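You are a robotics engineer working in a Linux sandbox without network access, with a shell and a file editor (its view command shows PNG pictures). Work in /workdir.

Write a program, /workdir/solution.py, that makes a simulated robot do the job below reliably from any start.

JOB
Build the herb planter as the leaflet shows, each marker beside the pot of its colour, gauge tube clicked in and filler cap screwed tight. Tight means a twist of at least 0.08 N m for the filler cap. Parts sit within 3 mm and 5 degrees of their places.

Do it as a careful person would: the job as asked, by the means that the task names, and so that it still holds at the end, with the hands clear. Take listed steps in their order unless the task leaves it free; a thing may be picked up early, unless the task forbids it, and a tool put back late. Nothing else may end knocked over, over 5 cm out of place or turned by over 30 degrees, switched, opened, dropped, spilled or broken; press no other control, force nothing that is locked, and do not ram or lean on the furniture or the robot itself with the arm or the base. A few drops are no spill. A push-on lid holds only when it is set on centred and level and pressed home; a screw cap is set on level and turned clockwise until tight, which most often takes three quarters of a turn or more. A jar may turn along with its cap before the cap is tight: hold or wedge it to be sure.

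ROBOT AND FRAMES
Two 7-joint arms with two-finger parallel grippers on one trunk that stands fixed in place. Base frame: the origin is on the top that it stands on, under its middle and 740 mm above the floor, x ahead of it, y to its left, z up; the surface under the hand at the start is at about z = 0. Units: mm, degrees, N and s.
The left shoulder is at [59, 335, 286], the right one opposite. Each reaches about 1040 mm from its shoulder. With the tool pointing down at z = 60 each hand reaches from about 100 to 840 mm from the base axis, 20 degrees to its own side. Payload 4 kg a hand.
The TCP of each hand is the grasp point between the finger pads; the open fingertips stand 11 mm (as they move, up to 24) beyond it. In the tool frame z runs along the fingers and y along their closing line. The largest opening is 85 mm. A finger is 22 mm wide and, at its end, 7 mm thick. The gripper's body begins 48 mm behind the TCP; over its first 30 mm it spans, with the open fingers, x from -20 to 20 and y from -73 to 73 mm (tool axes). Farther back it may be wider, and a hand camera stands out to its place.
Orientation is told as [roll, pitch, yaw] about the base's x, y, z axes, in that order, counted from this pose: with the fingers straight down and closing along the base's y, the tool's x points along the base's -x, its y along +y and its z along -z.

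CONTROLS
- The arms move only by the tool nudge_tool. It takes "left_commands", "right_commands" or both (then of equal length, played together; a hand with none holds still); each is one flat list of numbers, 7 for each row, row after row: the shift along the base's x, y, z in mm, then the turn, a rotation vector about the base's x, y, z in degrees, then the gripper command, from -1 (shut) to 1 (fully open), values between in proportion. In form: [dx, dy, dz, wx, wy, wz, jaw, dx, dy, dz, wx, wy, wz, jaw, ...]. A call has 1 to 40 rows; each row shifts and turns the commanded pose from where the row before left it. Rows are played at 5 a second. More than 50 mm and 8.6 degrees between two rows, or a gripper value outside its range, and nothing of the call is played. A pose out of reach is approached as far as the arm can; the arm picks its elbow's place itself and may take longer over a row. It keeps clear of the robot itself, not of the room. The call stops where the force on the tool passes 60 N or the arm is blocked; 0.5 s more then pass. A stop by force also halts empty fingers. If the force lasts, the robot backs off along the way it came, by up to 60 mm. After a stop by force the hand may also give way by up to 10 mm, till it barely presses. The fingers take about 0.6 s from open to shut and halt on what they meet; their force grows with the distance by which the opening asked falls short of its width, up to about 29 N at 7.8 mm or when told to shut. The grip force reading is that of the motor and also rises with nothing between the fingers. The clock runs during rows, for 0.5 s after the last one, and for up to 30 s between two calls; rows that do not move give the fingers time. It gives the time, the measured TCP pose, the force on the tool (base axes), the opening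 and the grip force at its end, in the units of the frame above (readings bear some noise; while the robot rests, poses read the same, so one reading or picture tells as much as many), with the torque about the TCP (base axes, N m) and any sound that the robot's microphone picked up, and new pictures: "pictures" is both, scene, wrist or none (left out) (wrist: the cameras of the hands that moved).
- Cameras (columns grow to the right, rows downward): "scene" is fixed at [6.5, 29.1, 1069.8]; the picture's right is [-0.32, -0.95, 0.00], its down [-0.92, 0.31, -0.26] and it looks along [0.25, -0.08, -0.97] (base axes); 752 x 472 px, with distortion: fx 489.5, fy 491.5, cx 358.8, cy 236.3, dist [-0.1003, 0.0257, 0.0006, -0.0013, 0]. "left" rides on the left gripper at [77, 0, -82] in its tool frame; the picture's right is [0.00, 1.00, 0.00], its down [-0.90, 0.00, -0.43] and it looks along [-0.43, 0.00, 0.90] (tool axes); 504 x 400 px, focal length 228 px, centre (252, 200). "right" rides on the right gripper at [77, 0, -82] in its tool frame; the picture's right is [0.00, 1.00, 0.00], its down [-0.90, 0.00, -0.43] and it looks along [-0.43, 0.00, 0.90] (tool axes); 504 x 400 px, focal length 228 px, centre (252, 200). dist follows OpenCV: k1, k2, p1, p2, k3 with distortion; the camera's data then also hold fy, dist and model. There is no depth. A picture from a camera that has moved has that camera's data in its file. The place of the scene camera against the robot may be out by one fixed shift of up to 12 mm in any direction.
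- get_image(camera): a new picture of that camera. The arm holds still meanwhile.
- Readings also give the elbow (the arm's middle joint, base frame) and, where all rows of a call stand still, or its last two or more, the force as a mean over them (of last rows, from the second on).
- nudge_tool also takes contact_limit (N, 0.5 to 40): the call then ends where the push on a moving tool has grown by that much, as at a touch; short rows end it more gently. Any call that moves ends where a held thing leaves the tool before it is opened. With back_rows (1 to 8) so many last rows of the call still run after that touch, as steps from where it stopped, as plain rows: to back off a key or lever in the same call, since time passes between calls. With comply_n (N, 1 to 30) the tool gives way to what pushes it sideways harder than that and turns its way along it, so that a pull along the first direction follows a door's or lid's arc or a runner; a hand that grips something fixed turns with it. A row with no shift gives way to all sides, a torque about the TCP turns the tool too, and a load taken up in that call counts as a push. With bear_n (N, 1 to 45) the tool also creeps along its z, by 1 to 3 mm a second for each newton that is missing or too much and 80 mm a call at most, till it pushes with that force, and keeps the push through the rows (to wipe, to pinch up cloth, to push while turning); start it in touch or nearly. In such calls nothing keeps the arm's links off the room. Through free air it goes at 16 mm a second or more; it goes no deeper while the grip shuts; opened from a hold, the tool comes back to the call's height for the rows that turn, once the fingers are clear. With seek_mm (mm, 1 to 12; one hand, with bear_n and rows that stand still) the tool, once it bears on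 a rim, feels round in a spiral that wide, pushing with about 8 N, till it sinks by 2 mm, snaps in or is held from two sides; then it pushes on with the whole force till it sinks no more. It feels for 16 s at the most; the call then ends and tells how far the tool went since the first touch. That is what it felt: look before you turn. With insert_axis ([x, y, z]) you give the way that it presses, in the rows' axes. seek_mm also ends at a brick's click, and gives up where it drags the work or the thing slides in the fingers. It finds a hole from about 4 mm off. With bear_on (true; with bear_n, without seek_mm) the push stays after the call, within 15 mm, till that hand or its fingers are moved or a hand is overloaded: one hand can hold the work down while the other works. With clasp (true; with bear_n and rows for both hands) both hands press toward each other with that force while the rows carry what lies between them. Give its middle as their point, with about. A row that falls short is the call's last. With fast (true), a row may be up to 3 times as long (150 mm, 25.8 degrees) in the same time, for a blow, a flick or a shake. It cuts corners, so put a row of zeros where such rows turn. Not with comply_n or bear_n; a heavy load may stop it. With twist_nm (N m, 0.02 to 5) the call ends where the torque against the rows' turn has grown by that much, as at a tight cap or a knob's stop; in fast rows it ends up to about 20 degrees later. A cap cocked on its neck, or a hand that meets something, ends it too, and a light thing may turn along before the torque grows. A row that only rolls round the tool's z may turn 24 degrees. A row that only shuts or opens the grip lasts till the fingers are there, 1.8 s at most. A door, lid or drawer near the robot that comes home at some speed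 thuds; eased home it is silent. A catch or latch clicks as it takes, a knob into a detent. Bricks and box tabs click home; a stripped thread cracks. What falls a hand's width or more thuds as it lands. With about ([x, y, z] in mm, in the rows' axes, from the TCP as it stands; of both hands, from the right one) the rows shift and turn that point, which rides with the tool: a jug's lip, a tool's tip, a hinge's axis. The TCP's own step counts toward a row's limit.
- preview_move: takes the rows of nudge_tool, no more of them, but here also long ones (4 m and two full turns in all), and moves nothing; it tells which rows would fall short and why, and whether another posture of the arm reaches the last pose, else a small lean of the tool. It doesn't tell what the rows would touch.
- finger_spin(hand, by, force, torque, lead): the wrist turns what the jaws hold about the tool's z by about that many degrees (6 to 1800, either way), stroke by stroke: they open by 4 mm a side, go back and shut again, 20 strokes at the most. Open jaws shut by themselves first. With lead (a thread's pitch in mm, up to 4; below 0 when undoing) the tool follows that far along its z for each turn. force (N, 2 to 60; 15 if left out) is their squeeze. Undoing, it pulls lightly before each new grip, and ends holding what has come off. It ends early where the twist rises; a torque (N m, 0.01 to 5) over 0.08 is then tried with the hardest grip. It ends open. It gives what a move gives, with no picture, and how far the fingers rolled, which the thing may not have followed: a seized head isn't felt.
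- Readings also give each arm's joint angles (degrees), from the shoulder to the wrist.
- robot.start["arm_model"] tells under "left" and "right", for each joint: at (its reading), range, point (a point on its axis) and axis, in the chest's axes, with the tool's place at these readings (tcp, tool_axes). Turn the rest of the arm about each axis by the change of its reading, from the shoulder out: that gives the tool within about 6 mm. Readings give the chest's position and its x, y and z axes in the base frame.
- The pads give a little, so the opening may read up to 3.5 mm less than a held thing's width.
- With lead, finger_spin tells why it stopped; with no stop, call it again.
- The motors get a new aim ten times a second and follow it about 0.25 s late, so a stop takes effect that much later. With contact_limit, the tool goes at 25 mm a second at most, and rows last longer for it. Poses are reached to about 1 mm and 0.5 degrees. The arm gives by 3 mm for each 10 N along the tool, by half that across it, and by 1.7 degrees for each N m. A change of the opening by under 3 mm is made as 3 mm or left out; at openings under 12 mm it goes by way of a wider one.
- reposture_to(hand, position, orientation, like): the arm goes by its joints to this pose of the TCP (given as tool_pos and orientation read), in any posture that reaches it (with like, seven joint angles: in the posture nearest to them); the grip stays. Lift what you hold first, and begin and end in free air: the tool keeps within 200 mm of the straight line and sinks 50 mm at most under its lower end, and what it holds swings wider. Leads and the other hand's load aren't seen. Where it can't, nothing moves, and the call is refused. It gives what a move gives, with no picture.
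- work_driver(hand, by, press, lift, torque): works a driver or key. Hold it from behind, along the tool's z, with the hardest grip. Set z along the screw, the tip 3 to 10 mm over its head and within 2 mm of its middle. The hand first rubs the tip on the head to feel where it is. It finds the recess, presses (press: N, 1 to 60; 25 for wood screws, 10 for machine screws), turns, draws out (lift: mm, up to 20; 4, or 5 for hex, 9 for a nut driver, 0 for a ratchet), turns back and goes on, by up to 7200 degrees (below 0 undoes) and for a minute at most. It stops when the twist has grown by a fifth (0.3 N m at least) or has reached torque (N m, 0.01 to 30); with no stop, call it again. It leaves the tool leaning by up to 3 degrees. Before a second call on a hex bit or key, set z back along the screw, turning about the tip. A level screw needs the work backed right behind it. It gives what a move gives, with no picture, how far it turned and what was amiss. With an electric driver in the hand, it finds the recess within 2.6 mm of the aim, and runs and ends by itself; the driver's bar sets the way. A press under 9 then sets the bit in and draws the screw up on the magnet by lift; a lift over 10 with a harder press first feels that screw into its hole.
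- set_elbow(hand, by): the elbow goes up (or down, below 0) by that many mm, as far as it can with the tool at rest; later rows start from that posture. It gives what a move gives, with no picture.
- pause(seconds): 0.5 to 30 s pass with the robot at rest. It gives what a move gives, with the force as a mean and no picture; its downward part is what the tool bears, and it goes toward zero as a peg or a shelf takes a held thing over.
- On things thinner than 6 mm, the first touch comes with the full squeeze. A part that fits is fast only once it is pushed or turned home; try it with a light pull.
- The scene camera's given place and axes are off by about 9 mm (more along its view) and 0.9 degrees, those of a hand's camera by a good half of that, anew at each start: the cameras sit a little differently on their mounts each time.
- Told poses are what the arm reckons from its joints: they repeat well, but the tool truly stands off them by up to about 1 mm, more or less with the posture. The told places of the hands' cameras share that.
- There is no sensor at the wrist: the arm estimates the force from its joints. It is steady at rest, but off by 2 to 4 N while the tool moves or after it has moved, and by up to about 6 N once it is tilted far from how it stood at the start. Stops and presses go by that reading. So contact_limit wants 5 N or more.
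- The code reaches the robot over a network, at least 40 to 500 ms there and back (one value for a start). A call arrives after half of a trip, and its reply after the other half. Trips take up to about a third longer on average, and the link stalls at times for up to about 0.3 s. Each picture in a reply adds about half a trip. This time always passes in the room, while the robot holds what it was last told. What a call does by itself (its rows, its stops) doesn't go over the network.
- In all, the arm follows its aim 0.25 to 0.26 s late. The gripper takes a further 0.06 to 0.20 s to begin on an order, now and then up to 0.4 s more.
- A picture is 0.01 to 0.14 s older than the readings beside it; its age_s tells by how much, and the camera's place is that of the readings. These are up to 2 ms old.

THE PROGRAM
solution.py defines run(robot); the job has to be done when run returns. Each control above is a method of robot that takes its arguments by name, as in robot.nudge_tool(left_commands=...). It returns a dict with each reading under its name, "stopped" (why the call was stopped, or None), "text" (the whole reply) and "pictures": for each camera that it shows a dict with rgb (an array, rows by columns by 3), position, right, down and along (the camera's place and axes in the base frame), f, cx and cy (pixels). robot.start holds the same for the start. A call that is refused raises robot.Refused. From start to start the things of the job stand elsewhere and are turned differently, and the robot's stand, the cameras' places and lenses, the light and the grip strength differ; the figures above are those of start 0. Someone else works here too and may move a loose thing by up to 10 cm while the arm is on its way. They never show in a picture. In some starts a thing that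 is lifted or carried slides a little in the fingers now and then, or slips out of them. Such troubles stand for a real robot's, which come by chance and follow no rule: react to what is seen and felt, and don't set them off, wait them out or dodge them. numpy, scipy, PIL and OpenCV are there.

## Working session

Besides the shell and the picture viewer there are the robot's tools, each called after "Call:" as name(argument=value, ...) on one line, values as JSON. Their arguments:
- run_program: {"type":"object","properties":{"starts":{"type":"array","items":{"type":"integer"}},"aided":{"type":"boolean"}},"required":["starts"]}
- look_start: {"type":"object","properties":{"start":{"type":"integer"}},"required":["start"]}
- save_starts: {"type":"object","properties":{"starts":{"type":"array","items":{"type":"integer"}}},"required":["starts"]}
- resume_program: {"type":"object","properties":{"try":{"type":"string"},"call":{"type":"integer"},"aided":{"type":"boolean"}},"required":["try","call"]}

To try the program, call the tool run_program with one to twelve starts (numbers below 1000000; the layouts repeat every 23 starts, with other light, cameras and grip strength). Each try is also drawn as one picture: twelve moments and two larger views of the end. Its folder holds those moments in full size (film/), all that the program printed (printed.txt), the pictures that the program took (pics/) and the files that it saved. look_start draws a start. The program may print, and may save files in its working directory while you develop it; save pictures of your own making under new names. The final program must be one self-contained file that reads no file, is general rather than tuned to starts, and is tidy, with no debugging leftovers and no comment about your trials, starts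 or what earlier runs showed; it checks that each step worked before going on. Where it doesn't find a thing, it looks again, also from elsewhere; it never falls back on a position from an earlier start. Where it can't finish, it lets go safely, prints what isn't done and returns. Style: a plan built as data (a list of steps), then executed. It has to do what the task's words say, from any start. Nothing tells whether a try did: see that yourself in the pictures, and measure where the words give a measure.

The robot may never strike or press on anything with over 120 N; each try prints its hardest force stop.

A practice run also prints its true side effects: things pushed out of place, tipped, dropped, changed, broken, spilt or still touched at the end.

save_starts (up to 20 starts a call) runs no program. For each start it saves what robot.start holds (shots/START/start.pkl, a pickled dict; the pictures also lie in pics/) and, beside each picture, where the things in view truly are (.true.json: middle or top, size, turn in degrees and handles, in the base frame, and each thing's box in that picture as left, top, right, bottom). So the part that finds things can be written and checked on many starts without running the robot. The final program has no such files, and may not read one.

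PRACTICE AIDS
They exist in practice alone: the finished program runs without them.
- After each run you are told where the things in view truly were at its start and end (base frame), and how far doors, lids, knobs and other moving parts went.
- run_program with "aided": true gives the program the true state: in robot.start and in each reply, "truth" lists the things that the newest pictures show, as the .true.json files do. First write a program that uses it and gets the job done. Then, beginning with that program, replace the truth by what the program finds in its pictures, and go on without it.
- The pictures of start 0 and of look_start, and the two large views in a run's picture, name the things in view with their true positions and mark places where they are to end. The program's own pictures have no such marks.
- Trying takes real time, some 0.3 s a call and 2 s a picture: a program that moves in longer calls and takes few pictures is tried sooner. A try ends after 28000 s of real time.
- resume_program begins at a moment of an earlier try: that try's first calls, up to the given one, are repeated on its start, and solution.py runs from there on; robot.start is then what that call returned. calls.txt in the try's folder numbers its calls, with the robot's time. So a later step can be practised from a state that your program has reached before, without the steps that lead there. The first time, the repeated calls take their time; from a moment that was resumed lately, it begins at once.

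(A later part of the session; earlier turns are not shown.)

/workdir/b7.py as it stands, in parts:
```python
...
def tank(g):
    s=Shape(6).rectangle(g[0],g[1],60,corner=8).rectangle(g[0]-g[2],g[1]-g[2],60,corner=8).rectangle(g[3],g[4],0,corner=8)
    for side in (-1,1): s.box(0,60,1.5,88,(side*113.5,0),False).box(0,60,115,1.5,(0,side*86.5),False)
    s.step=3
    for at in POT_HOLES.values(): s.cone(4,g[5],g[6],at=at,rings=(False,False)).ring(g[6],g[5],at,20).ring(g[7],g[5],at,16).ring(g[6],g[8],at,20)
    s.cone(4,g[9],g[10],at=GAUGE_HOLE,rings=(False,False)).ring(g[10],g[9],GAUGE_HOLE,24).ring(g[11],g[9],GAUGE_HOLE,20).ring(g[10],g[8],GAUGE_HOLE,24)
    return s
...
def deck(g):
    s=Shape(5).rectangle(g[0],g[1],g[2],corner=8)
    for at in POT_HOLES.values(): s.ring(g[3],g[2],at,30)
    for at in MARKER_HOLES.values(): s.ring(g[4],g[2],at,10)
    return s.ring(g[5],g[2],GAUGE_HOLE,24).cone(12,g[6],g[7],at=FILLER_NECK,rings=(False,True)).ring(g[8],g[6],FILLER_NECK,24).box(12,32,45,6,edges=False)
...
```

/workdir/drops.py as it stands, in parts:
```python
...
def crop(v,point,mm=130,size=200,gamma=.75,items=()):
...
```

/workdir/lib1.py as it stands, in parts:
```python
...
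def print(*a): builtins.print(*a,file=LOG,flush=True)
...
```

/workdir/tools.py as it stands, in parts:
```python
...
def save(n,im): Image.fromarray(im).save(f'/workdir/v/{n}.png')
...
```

View /workdir/runs/027_start206/film.png

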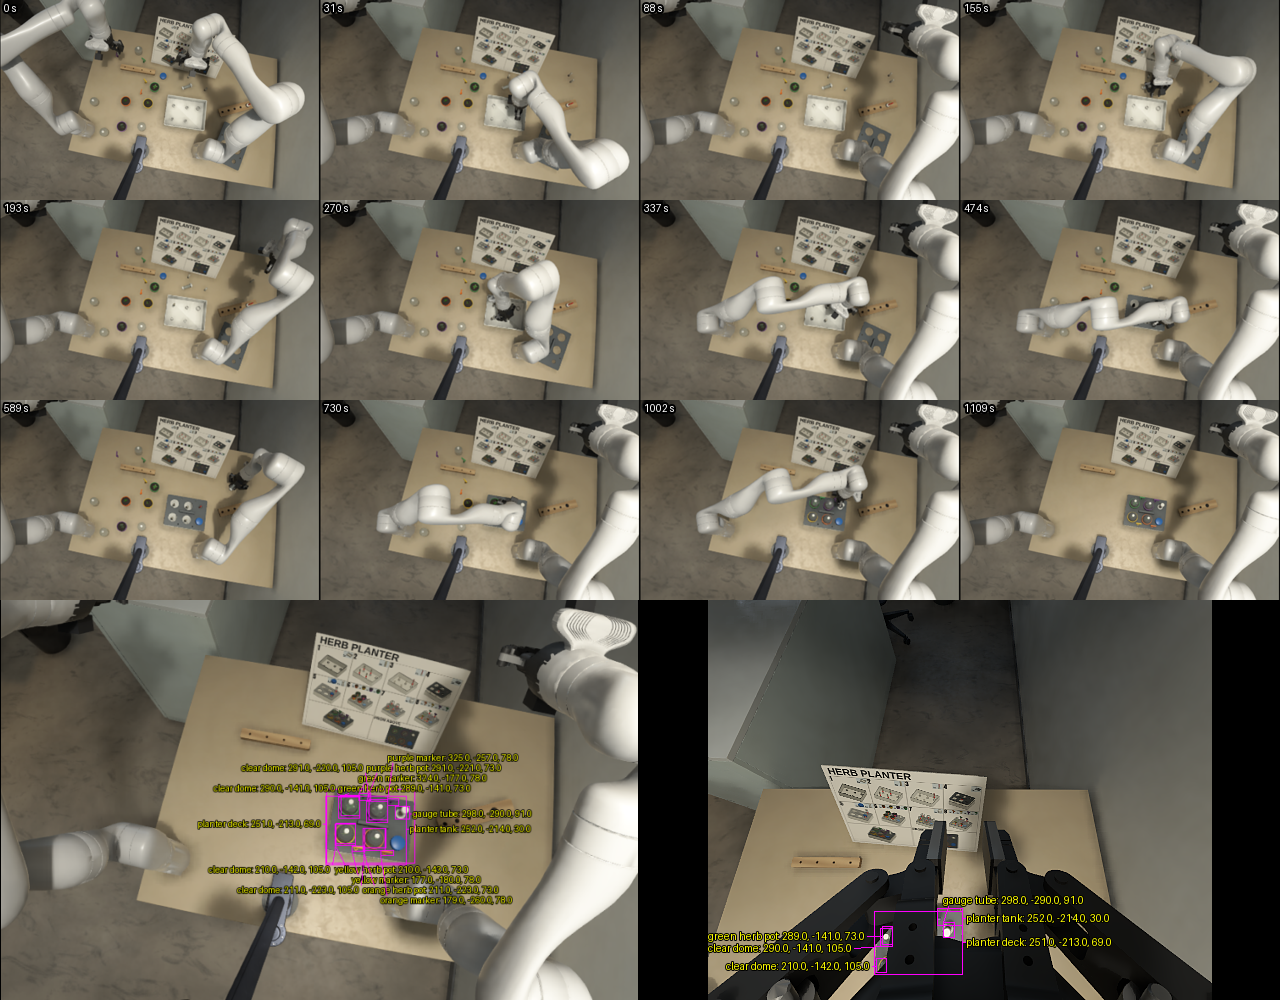

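Call:
run_program(starts=[217,219,220,213,215])

```text
start 217: the program ran to its end; ended at 1314 s after 534 calls; force stops 0; side effects: none; picture: runs/028_start217/film.png
truly, at the start (base frame, mm): planter tank middle [186.0, -111.0, 30.0], turned -83.0 degrees; planter deck middle [256.0, -400.0, 16.0], turned -90.0 degrees; wick middle [423.0, -164.0, 23.0], turned -157.0 degrees; green herb pot middle [346.0, 94.0, 36.0], turned -159.0 degrees; clear dome middle [265.0, 369.0, 29.0], turned 177.0 degrees; green marker middle [466.0, 233.0, 28.0], turned -69.0 degrees; wick middle [560.0, -365.0, 23.0], turned -115.0 degrees; purple herb pot middle [117.0, 191.0, 36.0], turned -75.0 degrees; clear dome middle [271.0, 254.0, 29.0], turned -98.0 degrees; purple marker middle [529.0, 295.0, 28.0], turned 37.0 degrees; wick middle [39.0, -211.0, 23.0], turned 1.0 degrees; yellow herb pot middle [144.0, 95.0, 36.0], turned 137.0 degrees; clear dome middle [379.0, 402.0, 29.0], turned -7.0 degrees; yellow marker middle [442.0, 9.0, 28.0], turned 149.0 degrees; wick middle [590.0, -346.0, 23.0], turned -13.0 degrees; orange herb pot middle [246.0, 96.0, 36.0], turned -109.0 degrees
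truly, at the end (base frame, mm): planter tank middle [184.0, -110.0, 30.0], turned -84.0 degrees; planter deck middle [184.0, -110.0, 69.0], turned -84.0 degrees; green herb pot middle [216.0, -35.0, 73.0], turned -137.0 degrees; clear dome middle [225.0, -114.0, 105.0], turned -116.0 degrees; green marker middle [253.0, -68.0, 78.0], turned -83.0 degrees; purple herb pot middle [225.0, -115.0, 73.0], turned -54.0 degrees; clear dome middle [215.0, -35.0, 105.0], turned -62.0 degrees; purple marker middle [262.0, -147.0, 78.0], turned -84.0 degrees; yellow herb pot middle [136.0, -44.0, 73.0], turned 120.0 degrees; clear dome middle [145.0, -123.0, 105.0], turned 180.0 degrees; yellow marker middle [107.0, -84.0, 78.0], turned -83.0 degrees; orange herb pot middle [145.0, -123.0, 73.0], turned -57.0 degrees; clear dome middle [136.0, -44.0, 105.0], turned -136.0 degrees; orange marker middle [116.0, -163.0, 78.0], turned -84.0 degrees; gauge tube middle [237.0, -183.0, 91.0], turned 104.0 degrees; filler cap middle [153.0, -192.0, 73.0], turned -63.0 degrees
The filler cap is tight: it withstands 0.34 N m.
The gauge tube has clicked in.
Trouble with the dome: the dome was not found.
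The planter is built.

start 219: the program ran to its end; ended at 1333 s after 528 calls; force stops 0; side effects: none; picture: runs/028_start219/film.png
truly, at the start (base frame, mm): planter tank middle [274.0, -219.0, 30.0], turned 93.0 degrees; planter deck middle [213.0, -591.0, 16.0], turned -65.0 degrees; wick middle [400.0, -77.0, 23.0], turned -86.0 degrees; green herb pot middle [392.0, 8.0, 36.0], turned -85.0 degrees; clear dome middle [194.0, -11.0, 29.0], turned 14.0 degrees; green marker middle [557.0, 63.0, 28.0], turned -1.0 degrees; wick middle [305.0, -401.0, 23.0], turned -169.0 degrees; purple herb pot middle [277.0, 115.0, 36.0], turned -96.0 degrees; clear dome middle [119.0, 59.0, 29.0], turned -11.0 degrees; purple marker middle [554.0, 222.0, 28.0], turned 17.0 degrees; wick middle [285.0, -371.0, 23.0], turned -13.0 degrees; yellow herb pot middle [277.0, 26.0, 36.0], turned -91.0 degrees; clear dome middle [343.0, 321.0, 29.0], turned -177.0 degrees; yellow marker middle [473.0, -33.0, 28.0], turned 89.0 degrees; wick middle [443.0, -254.0, 23.0], turned 63.0 degrees; orange herb pot middle [370.0, 109.0, 36.0], turned -69.0 degrees
truly, at the end (base frame, mm): planter tank middle [272.0, -216.0, 30.0], turned 93.0 degrees; planter deck middle [271.0, -215.0, 69.0], turned 93.0 degrees; green herb pot middle [235.0, -286.0, 73.0], turned -142.0 degrees; clear dome middle [230.0, -206.0, 105.0], turned 1.0 degrees; green marker middle [200.0, -253.0, 78.0], turned 93.0 degrees; purple herb pot middle [230.0, -207.0, 73.0], turned -123.0 degrees; clear dome middle [314.0, -282.0, 105.0], turned -35.0 degrees; purple marker middle [195.0, -173.0, 78.0], turned -87.0 degrees; yellow herb pot middle [314.0, -282.0, 73.0],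 turned -154.0 degrees; clear dome middle [310.0, -201.0, 105.0], turned 66.0 degrees; yellow marker middle [346.0, -245.0, 78.0], turned 93.0 degrees; orange herb pot middle [310.0, -202.0, 73.0], turned -81.0 degrees; clear dome middle [235.0, -286.0, 105.0], turned 87.0 degrees; orange marker middle [341.0, -165.0, 78.0], turned -87.0 degrees; level float middle [222.0, -140.0, 45.0], turned -96.0 degrees; gauge tube middle [222.0, -140.0, 91.0], turned 12.0 degrees
The filler cap is tight: it withstands 0.63 N m.
The gauge tube has clicked in.
Trouble with the dome: the dome was not found.
Trouble with the dome: the deck was not found.
The planter is built.

start 220: the program ran to its end; ended at 1809 s after 634 calls; force stops 0; side effects: none; picture: runs/028_start220/film.png
truly, at the start (base frame, mm): planter tank middle [305.0, -173.0, 30.0], turned -88.0 degrees; planter deck middle [298.0, -552.0, 16.0], turned 108.0 degrees; wick middle [520.0, -521.0, 23.0], turned 20.0 degrees; green herb pot middle [368.0, 3.0, 36.0], turned -95.0 degrees; clear dome middle [187.0, 220.0, 29.0], turned 86.0 degrees; green marker middle [431.0, 132.0, 28.0], turned 4.0 degrees; wick middle [471.0, -172.0, 23.0], turned -25.0 degrees; purple herb pot middle [104.0, 60.0, 36.0], turned 165.0 degrees; clear dome middle [361.0, 135.0, 29.0], turned 156.0 degrees; purple marker middle [312.0, 289.0, 28.0], turned -114.0 degrees; wick middle [191.0, -292.0, 23.0], turned 83.0 degrees; yellow herb pot middle [232.0, -5.0, 36.0], turned -93.0 degrees; clear dome middle [567.0, 168.0, 29.0], turned -170.0 degrees; yellow marker middle [439.0, -29.0, 28.0], turned 42.0 degrees; wick middle [575.0, -491.0, 23.0], turned 168.0 degrees; orange herb pot middle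 [262.0, 96.0, 36.0], turned -156.0 degrees
truly, at the end (base frame, mm): planter tank middle [305.0, -175.0, 30.0], turned -89.0 degrees; planter deck middle [306.0, -175.0, 69.0], turned -89.0 degrees; green herb pot middle [345.0, -105.0, 73.0], turned -138.0 degrees; clear dome middle [346.0, -105.0, 105.0], turned -44.0 degrees; green marker middle [378.0, -139.0, 78.0], turned -89.0 degrees; purple herb pot middle [346.0, -185.0, 73.0], turned 152.0 degrees; clear dome middle [265.0, -107.0, 105.0], turned 145.0 degrees; purple marker middle [380.0, -220.0, 78.0], turned -89.0 degrees; yellow herb pot middle [264.0, -107.0, 73.0], turned 73.0 degrees; clear dome middle [266.0, -186.0, 105.0], turned 176.0 degrees; yellow marker middle [232.0, -143.0, 78.0], turned -89.0 degrees; orange herb pot middle [266.0, -187.0, 73.0], turned -140.0 degrees; clear dome middle [346.0, -186.0, 105.0], turned -122.0 degrees; orange marker middle [234.0, -223.0, 78.0], turned -89.0 degrees; level float middle [351.0, -252.0, 45.0], turned -13.0 degrees; gauge tube middle [352.0, -252.0, 91.0], turned -114.0 degrees
The filler cap is tight: it withstands 0.41 N m.
The gauge tube has clicked in.
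Trouble with the yellow pot: the right arm was stopped: stopped in row 5 (right hand): the held thing left the tool; the commanded pose is now the measured one.
Trouble with the dome: the dome was not found.
Trouble with the dome: the right arm was stopped: stopped (right hand): the held thing left the tool; the commanded pose is now the measured one.
The planter is built.

start 213: the program ran to its end; ended at 1139 s after 473 calls; force stops 0; side effects: none; picture: runs/028_start213/film.png
truly, at the start (base frame, mm): planter tank middle [304.0, -180.0, 30.0], turned 171.0 degrees; planter deck middle [214.0, -539.0, 16.0], turned 46.0 degrees; wick middle [475.0, -152.0, 23.0], turned 114.0 degrees; green herb pot middle [403.0, -25.0, 36.0], turned -94.0 degrees; clear dome middle [220.0, 357.0, 29.0], turned -16.0 degrees; green marker middle [477.0, -40.0, 28.0], turned -130.0 degrees; wick middle [276.0, -360.0, 23.0], turned 157.0 degrees; purple herb pot middle [183.0, 94.0, 36.0], turned -94.0 degrees; clear dome middle [193.0, 236.0, 29.0], turned 51.0 degrees; purple marker middle [623.0, 90.0, 28.0], turned -118.0 degrees; wick middle [624.0, -434.0, 23.0], turned 132.0 degrees; yellow herb pot middle [313.0, -24.0, 36.0], turned -89.0 degrees; clear dome middle [347.0, 200.0, 29.0], turned -88.0 degrees; yellow marker middle [565.0, 85.0, 28.0], turned -13.0 degrees; wick middle [580.0, -428.0, 23.0], turned 25.0 degrees; orange herb pot middle [291.0, 69.0, 36.0], turned -72.0 degrees
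truly, at the end (base frame, mm): planter tank middle [305.0, -180.0, 30.0], turned 171.0 degrees; planter deck middle [305.0, -180.0, 69.0], turned 171.0 degrees; green herb pot middle [369.0, -230.0, 73.0], turned -163.0 degrees; clear dome middle [370.0, -230.0, 105.0], turned -25.0 degrees; green marker middle [328.0, -257.0, 78.0], turned 171.0 degrees; purple herb pot middle [290.0, -218.0, 73.0], turned -12.0 degrees; clear dome middle [303.0, -138.0, 105.0], turned 57.0 degrees; purple marker middle [249.0, -244.0, 78.0], turned -9.0 degrees; yellow herb pot middle [382.0, -151.0, 73.0], turned -97.0 degrees; clear dome middle [290.0, -218.0, 105.0], turned -111.0 degrees; yellow marker middle [351.0, -113.0, 78.0], turned 171.0 degrees; orange herb pot middle [303.0, -138.0, 73.0], turned -51.0 degrees; clear dome middle [383.0, -150.0, 105.0], turned 164.0 degrees; orange marker middle [272.0, -100.0, 78.0], turned 171.0 degrees; level float middle [221.0, -213.0, 45.0], turned -54.0 degrees; gauge tube middle [221.0, -212.0, 91.0], turned 89.0 degrees
The filler cap is tight: it withstands 0.39 N m.
The gauge tube has clicked in.
Trouble with the dome: the dome was not found.
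The planter is built.

start 215: the program ran to its end; ended at 1275 s after 467 calls; force stops 0; side effects: none; picture: runs/028_start215/film.png
truly, at the start (base frame, mm): planter tank middle [263.0, -176.0, 30.0], turned 179.0 degrees; planter deck middle [232.0, -475.0, 16.0], turned 82.0 degrees; wick middle [412.0, -530.0, 23.0], turned 124.0 degrees; green herb pot middle [362.0, -21.0, 36.0], turned 134.0 degrees; clear dome middle [345.0, 205.0, 29.0], turned -86.0 degrees; green marker middle [543.0, 59.0, 28.0], turned 142.0 degrees; wick middle [335.0, -302.0, 23.0], turned -128.0 degrees; purple herb pot middle [129.0, 5.0, 36.0], turned 26.0 degrees; clear dome middle [59.0, 236.0, 29.0], turned 65.0 degrees; purple marker middle [511.0, 284.0, 28.0], turned -24.0 degrees; wick middle [514.0, -555.0, 23.0], turned -23.0 degrees; yellow herb pot middle [223.0, 15.0, 36.0], turned -108.0 degrees; clear dome middle [154.0, 188.0, 29.0], turned 9.0 degrees; yellow marker middle [419.0, 70.0, 28.0], turned 5.0 degrees; wick middle [395.0, -369.0, 23.0], turned 61.0 degrees; orange herb pot middle [261.0, 115.0, 36.0], turned -131.0 degrees
truly, at the end (base frame, mm): planter tank middle [263.0, -178.0, 30.0], turned 178.0 degrees; planter deck middle [263.0, -179.0, 69.0], turned 178.0 degrees; green herb pot middle [330.0, -221.0, 73.0], turned 147.0 degrees; clear dome middle [330.0, -221.0, 105.0], turned -178.0 degrees; green marker middle [294.0, -253.0, 78.0], turned -2.0 degrees; purple herb pot middle [251.0, -219.0, 73.0], turned 114.0 degrees; clear dome middle [334.0, -143.0, 105.0], turned 72.0 degrees; purple marker middle [214.0, -250.0, 78.0], turned -2.0 degrees; yellow herb pot middle [334.0, -143.0, 73.0],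 turned -81.0 degrees; clear dome middle [254.0, -138.0, 105.0], turned -54.0 degrees; yellow marker middle [299.0, -107.0, 78.0], turned -2.0 degrees; orange herb pot middle [254.0, -138.0, 73.0], turned -103.0 degrees; clear dome middle [250.0, -219.0, 105.0], turned 71.0 degrees; orange marker middle [219.0, -104.0, 78.0], turned -3.0 degrees; level float middle [183.0, -221.0, 45.0], turned -63.0 degrees; gauge tube middle [183.0, -221.0, 91.0], turned 80.0 degrees
The filler cap is tight: it withstands 0.38 N m.
The gauge tube has clicked in.
Trouble with the purple pot: the left arm fell short.
Trouble with the yellow pot: the left arm fell short.
The planter is built.
```

```bash
cd /workdir && md5sum solution.py runs/02[78]_start*/solution.py | awk '{print $1}' | sort | uniq -c; for d in runs/02[78]_start*; do echo "== $d"; cat $d/printed.txt | cut -c1-260; done; ls runs/028_start217 runs/028_start217/film; ls runs/028_start217/pics | tail -5
```

```text
     13 9c450bf08c0cd01c25d4efb01da41520
== runs/027_start205
The filler cap is tight: it withstands 0.41 N m.
The gauge tube has clicked in.
The planter is built.
== runs/027_start206
The filler cap is tight: it withstands 0.52 N m.
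Trouble with the gauge tube: the right arm was stopped: stopped (right hand): the held thing left the tool; the commanded pose is now the measured one.
The gauge tube has clicked in.
The planter is built.
== runs/027_start207
The filler cap is tight: it withstands 0.42 N m.
The gauge tube has clicked in.
The planter is built.
== runs/027_start208
Trouble with the wick: the wick was not found.
The filler cap is tight: it withstands 0.40 N m.
The gauge tube has clicked in.
The planter is built.
== runs/027_start209
The filler cap is tight: it withstands 0.45 N m.
The gauge tube has clicked in.
Trouble with the green marker: the green marker cannot be set down as it is held.
Trouble with the green marker: the green marker cannot be set down as it is held.
Trouble with the green marker: the green marker cannot be set down as it is held.
The planter is built.
== runs/027_start210
The filler cap is tight: it withstands 0.60 N m.
The gauge tube has clicked in.
The planter is built.
== runs/027_start211
The filler cap is tight: it withstands 0.49 N m.
The gauge tube has clicked in.
Trouble with the dome: the right arm was stopped: stopped in row 5 (right hand): the held thing left the tool; the commanded pose is now the measured one.
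The planter is built.
== runs/028_start213
The filler cap is tight: it withstands 0.39 N m.
The gauge tube has clicked in.
Trouble with the dome: the dome was not found.
The planter is built.
== runs/028_start215
The filler cap is tight: it withstands 0.38 N m.
The gauge tube has clicked in.
Trouble with the purple pot: the left arm fell short.
Trouble with the yellow pot: the left arm fell short.
The planter is built.
== runs/028_start217
The filler cap is tight: it withstands 0.34 N m.
The gauge tube has clicked in.
Trouble with the dome: the dome was not found.
The planter is built.
== runs/028_start219
The filler cap is tight: it withstands 0.63 N m.
The gauge tube has clicked in.
Trouble with the dome: the dome was not found.
Trouble with the dome: the deck was not found.
The planter is built.
== runs/028_start220
The filler cap is tight: it withstands 0.41 N m.
The gauge tube has clicked in.
Trouble with the yellow pot: the right arm was stopped: stopped in row 5 (right hand): the held thing left the tool; the commanded pose is now the measured one.
Trouble with the dome: the dome was not found.
Trouble with the dome: the right arm was stopped: stopped (right hand): the held thing left the tool; the commanded pose is now the measured one.
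The planter is built.
runs/028_start217:
calls.txt
film
film.png
pics
printed.txt
solution.py

runs/028_start217/film:
00_0s.png
01_32s.png
02_81s.png
03_126s.png
04_244s.png
05_309s.png
06_437s.png
07_542s.png
08_751s.png
09_927s.png
10_1213s.png
11_1314s.png
577_left.png
580_left.json
580_left.png
583_left.json
583_left.png
```

View /workdir/runs/028_start220/film.png

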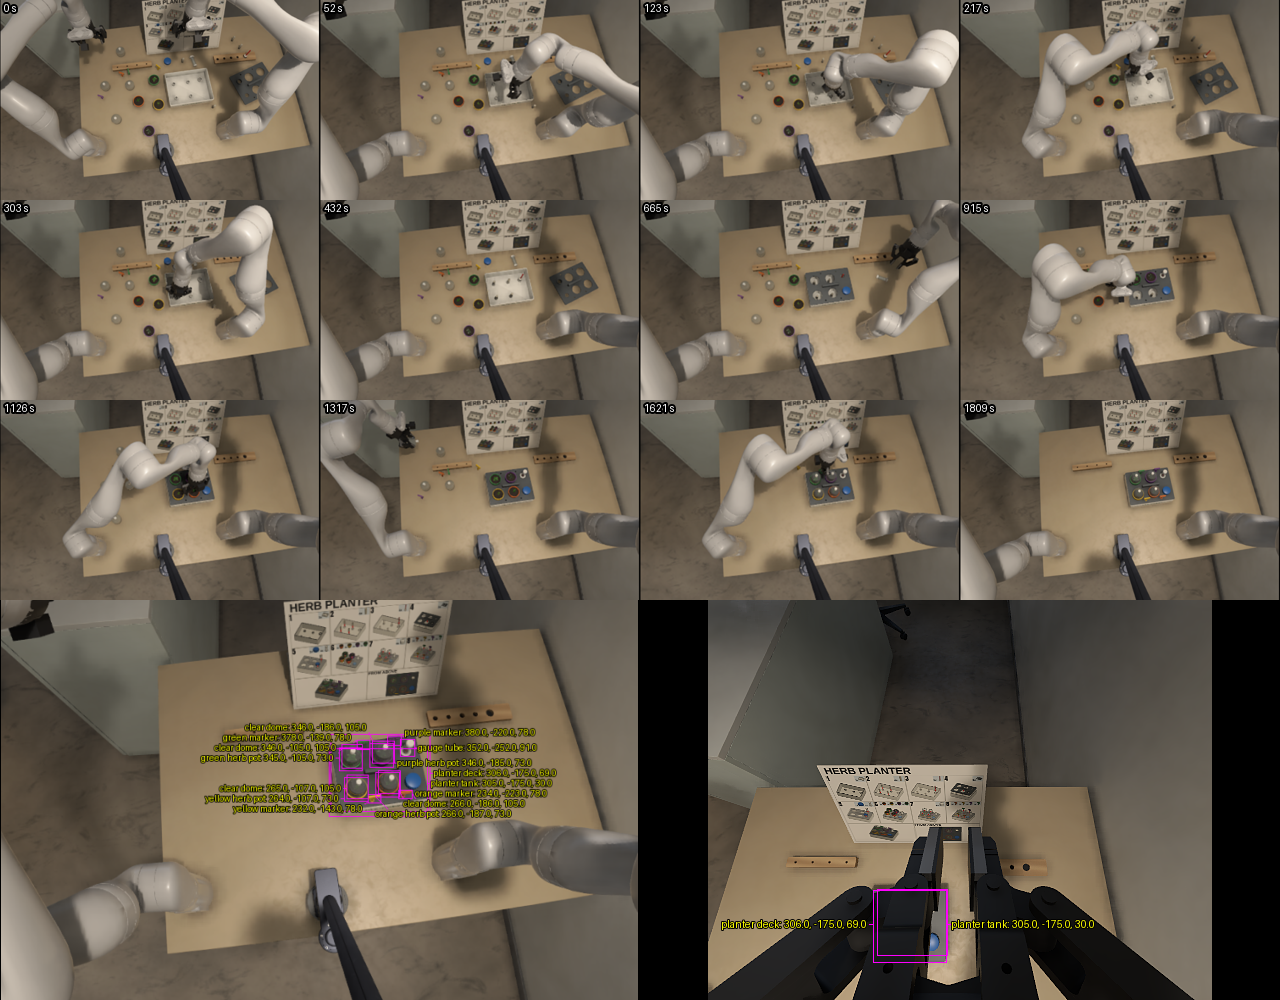

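View /workdir/runs/028_start219/film.png

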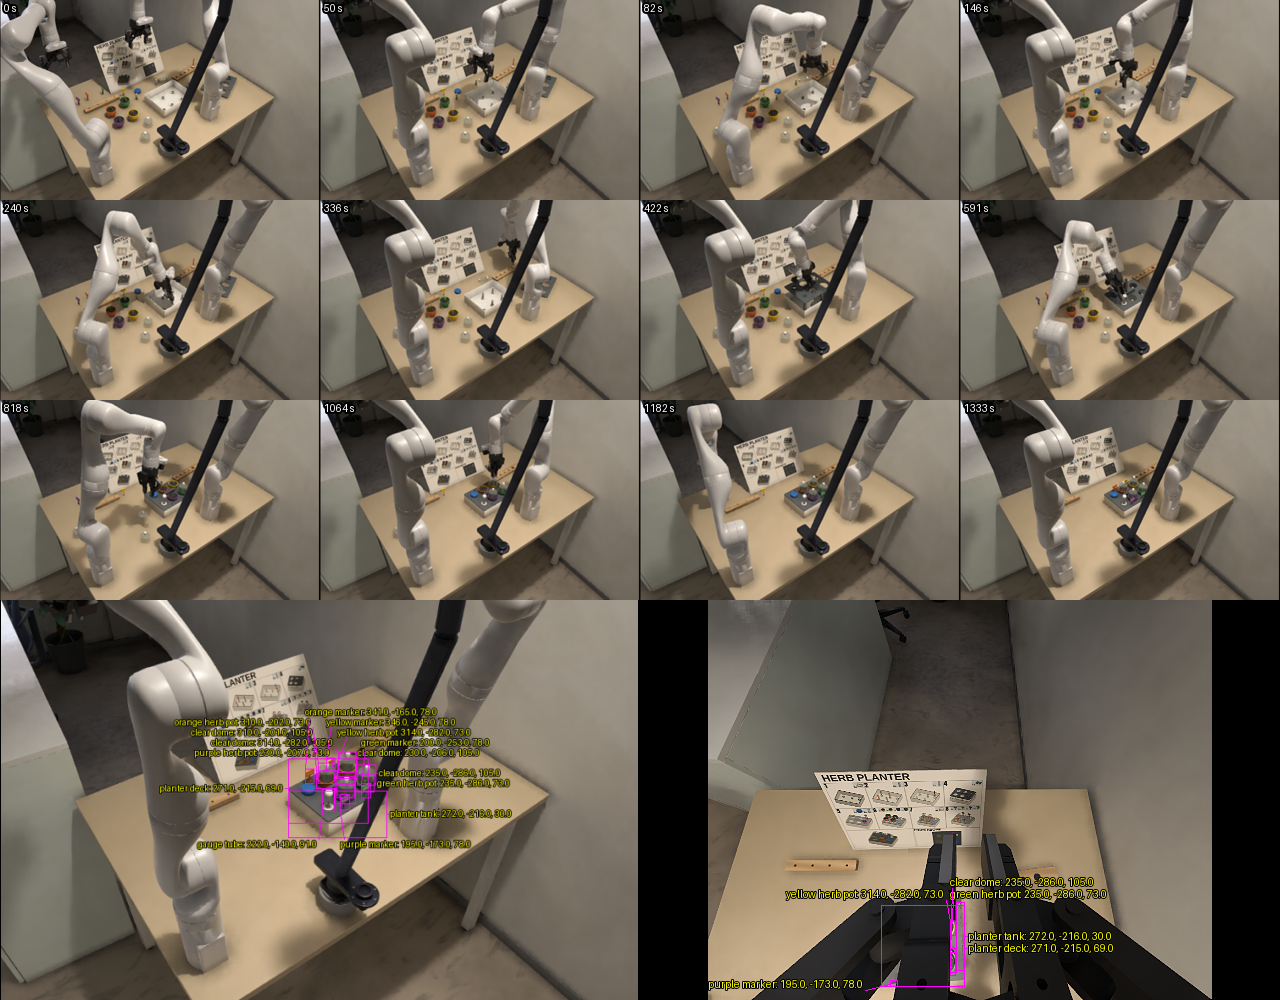

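```bash
mkdir -p /tmp/chk && cd /tmp/chk && cat > measure.py <<'EOF'
import numpy as np
SEAT = dict(g=(-70,40), p=(10,40), y=(-70,-40), o=(10,-40))
MARK = dict(g=(-34,73), p=(46,73), y=(-34,-73), o=(46,-73))
def check(name, tank, deck, pots, domes, marks, tube, cap=None):
    a = np.radians(deck[2]); R = np.array([[np.cos(a), -np.sin(a)], [np.sin(a), np.cos(a)]])
    off = lambda p, s: float(np.linalg.norm(R.T @ (np.array(p[:2]) - deck[:2]) - s))
    out = dict(deck=float(np.hypot(tank[0]-deck[0], tank[1]-deck[1])),
               pots=max(off(pots[k], SEAT[k]) for k in pots),
               domes=max(min(off(d, s) for d in domes) for s in SEAT.values()),
               marks=max(off(marks[k], MARK[k]) for k in marks),
               tube=off(tube, (78,45)))
    if cap: out['cap'] = off(cap, (78,-40))
    turns = [abs((m[2]-deck[2]+90) % 180 - 90) for m in marks.values() if len(m) > 2]
    if turns: out['mark_deg'] = max(turns)
    print(name, {k: round(v,1) for k,v in out.items()})
if __name__ == '__main__':
    check(217,(184,-110),(184,-110,-84),dict(g=(216,-35),p=(225,-115),y=(136,-44),o=(145,-123)),[(225,-114),(215,-35),(145,-123),(136,-44)],dict(g=(253,-68,-83),p=(262,-147,-84),y=(107,-84,-83),o=(116,-163,-84)),(237,-183),(153,-192))
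    check(219,(272,-216),(271,-215,93),dict(g=(235,-286),p=(230,-207),y=(314,-282),o=(310,-202)),[(230,-206),(314,-282),(310,-201),(235,-286)],dict(g=(200,-253,93),p=(195,-173,-87),y=(346,-245,93),o=(341,-165,-87)),(222,-140))
    check(220,(305,-175),(306,-175,-89),dict(g=(345,-105),p=(346,-185),y=(264,-107),o=(266,-187)),[(346,-105),(265,-107),(266,-186),(346,-186)],dict(g=(378,-139,-89),p=(380,-220,-89),y=(232,-143,-89),o=(234,-223,-89)),(352,-252))
    check(213,(305,-180),(305,-180,171),dict(g=(369,-230),p=(290,-218),y=(382,-151),o=(303,-138)),[(370,-230),(303,-138),(290,-218),(383,-150)],dict(g=(328,-257,171),p=(249,-244,-9),y=(351,-113,171),o=(272,-100,171)),(221,-212))
    check(215,(263,-178),(263,-179,178),dict(g=(330,-221),p=(251,-219),y=(334,-143),o=(254,-138)),[(330,-221),(334,-143),(254,-138),(250,-219)],dict(g=(294,-253,-2),p=(214,-250,-2),y=(299,-107,-2),o=(219,-104,-3)),(183,-221))
EOF
python3 measure.py
python3 - <<'EOF'
from PIL import Image
import glob
for name, ids in (('a',['027_start205','027_start207']),('b',['027_start208','027_start209']),('c',['027_start210','027_start211']),('d',['028_start213','028_start215','028_start217'])):
    ims=[Image.open(f'/workdir/runs/{i}/film.png').convert('RGB').crop((0,600,640,1000)) for i in ids]
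    s = 2 if len(ids)==2 else 1.4
    w,h=int(640*s),int(400*s)
    out=Image.new('RGB',(w,h*len(ims)))
    for k,im in enumerate(ims): out.paste(im.resize((w,h),Image.LANCZOS),(0,h*k))
    out.save(f'/tmp/chk/ends_{name}.png')
EOF
```

```text
217 {'deck': 0.0, 'pots': 1.3, 'domes': 1.9, 'marks': 1.3, 'tube': 0.2, 'cap': 0.7, 'mark_deg': 1}
219 {'deck': 1.4, 'pots': 1.0, 'domes': 2.0, 'marks': 0.7, 'tube': 0.5, 'mark_deg': 0}
220 {'deck': 1.0, 'pots': 1.5, 'domes': 1.7, 'marks': 0.8, 'tube': 0.4, 'mark_deg': 0}
213 {'deck': 0.0, 'pots': 1.9, 'domes': 3.0, 'marks': 1.2, 'tube': 0.3, 'mark_deg': 0}
215 {'deck': 1.0, 'pots': 1.6, 'domes': 1.7, 'marks': 0.7, 'tube': 0.5, 'mark_deg': 1}
```

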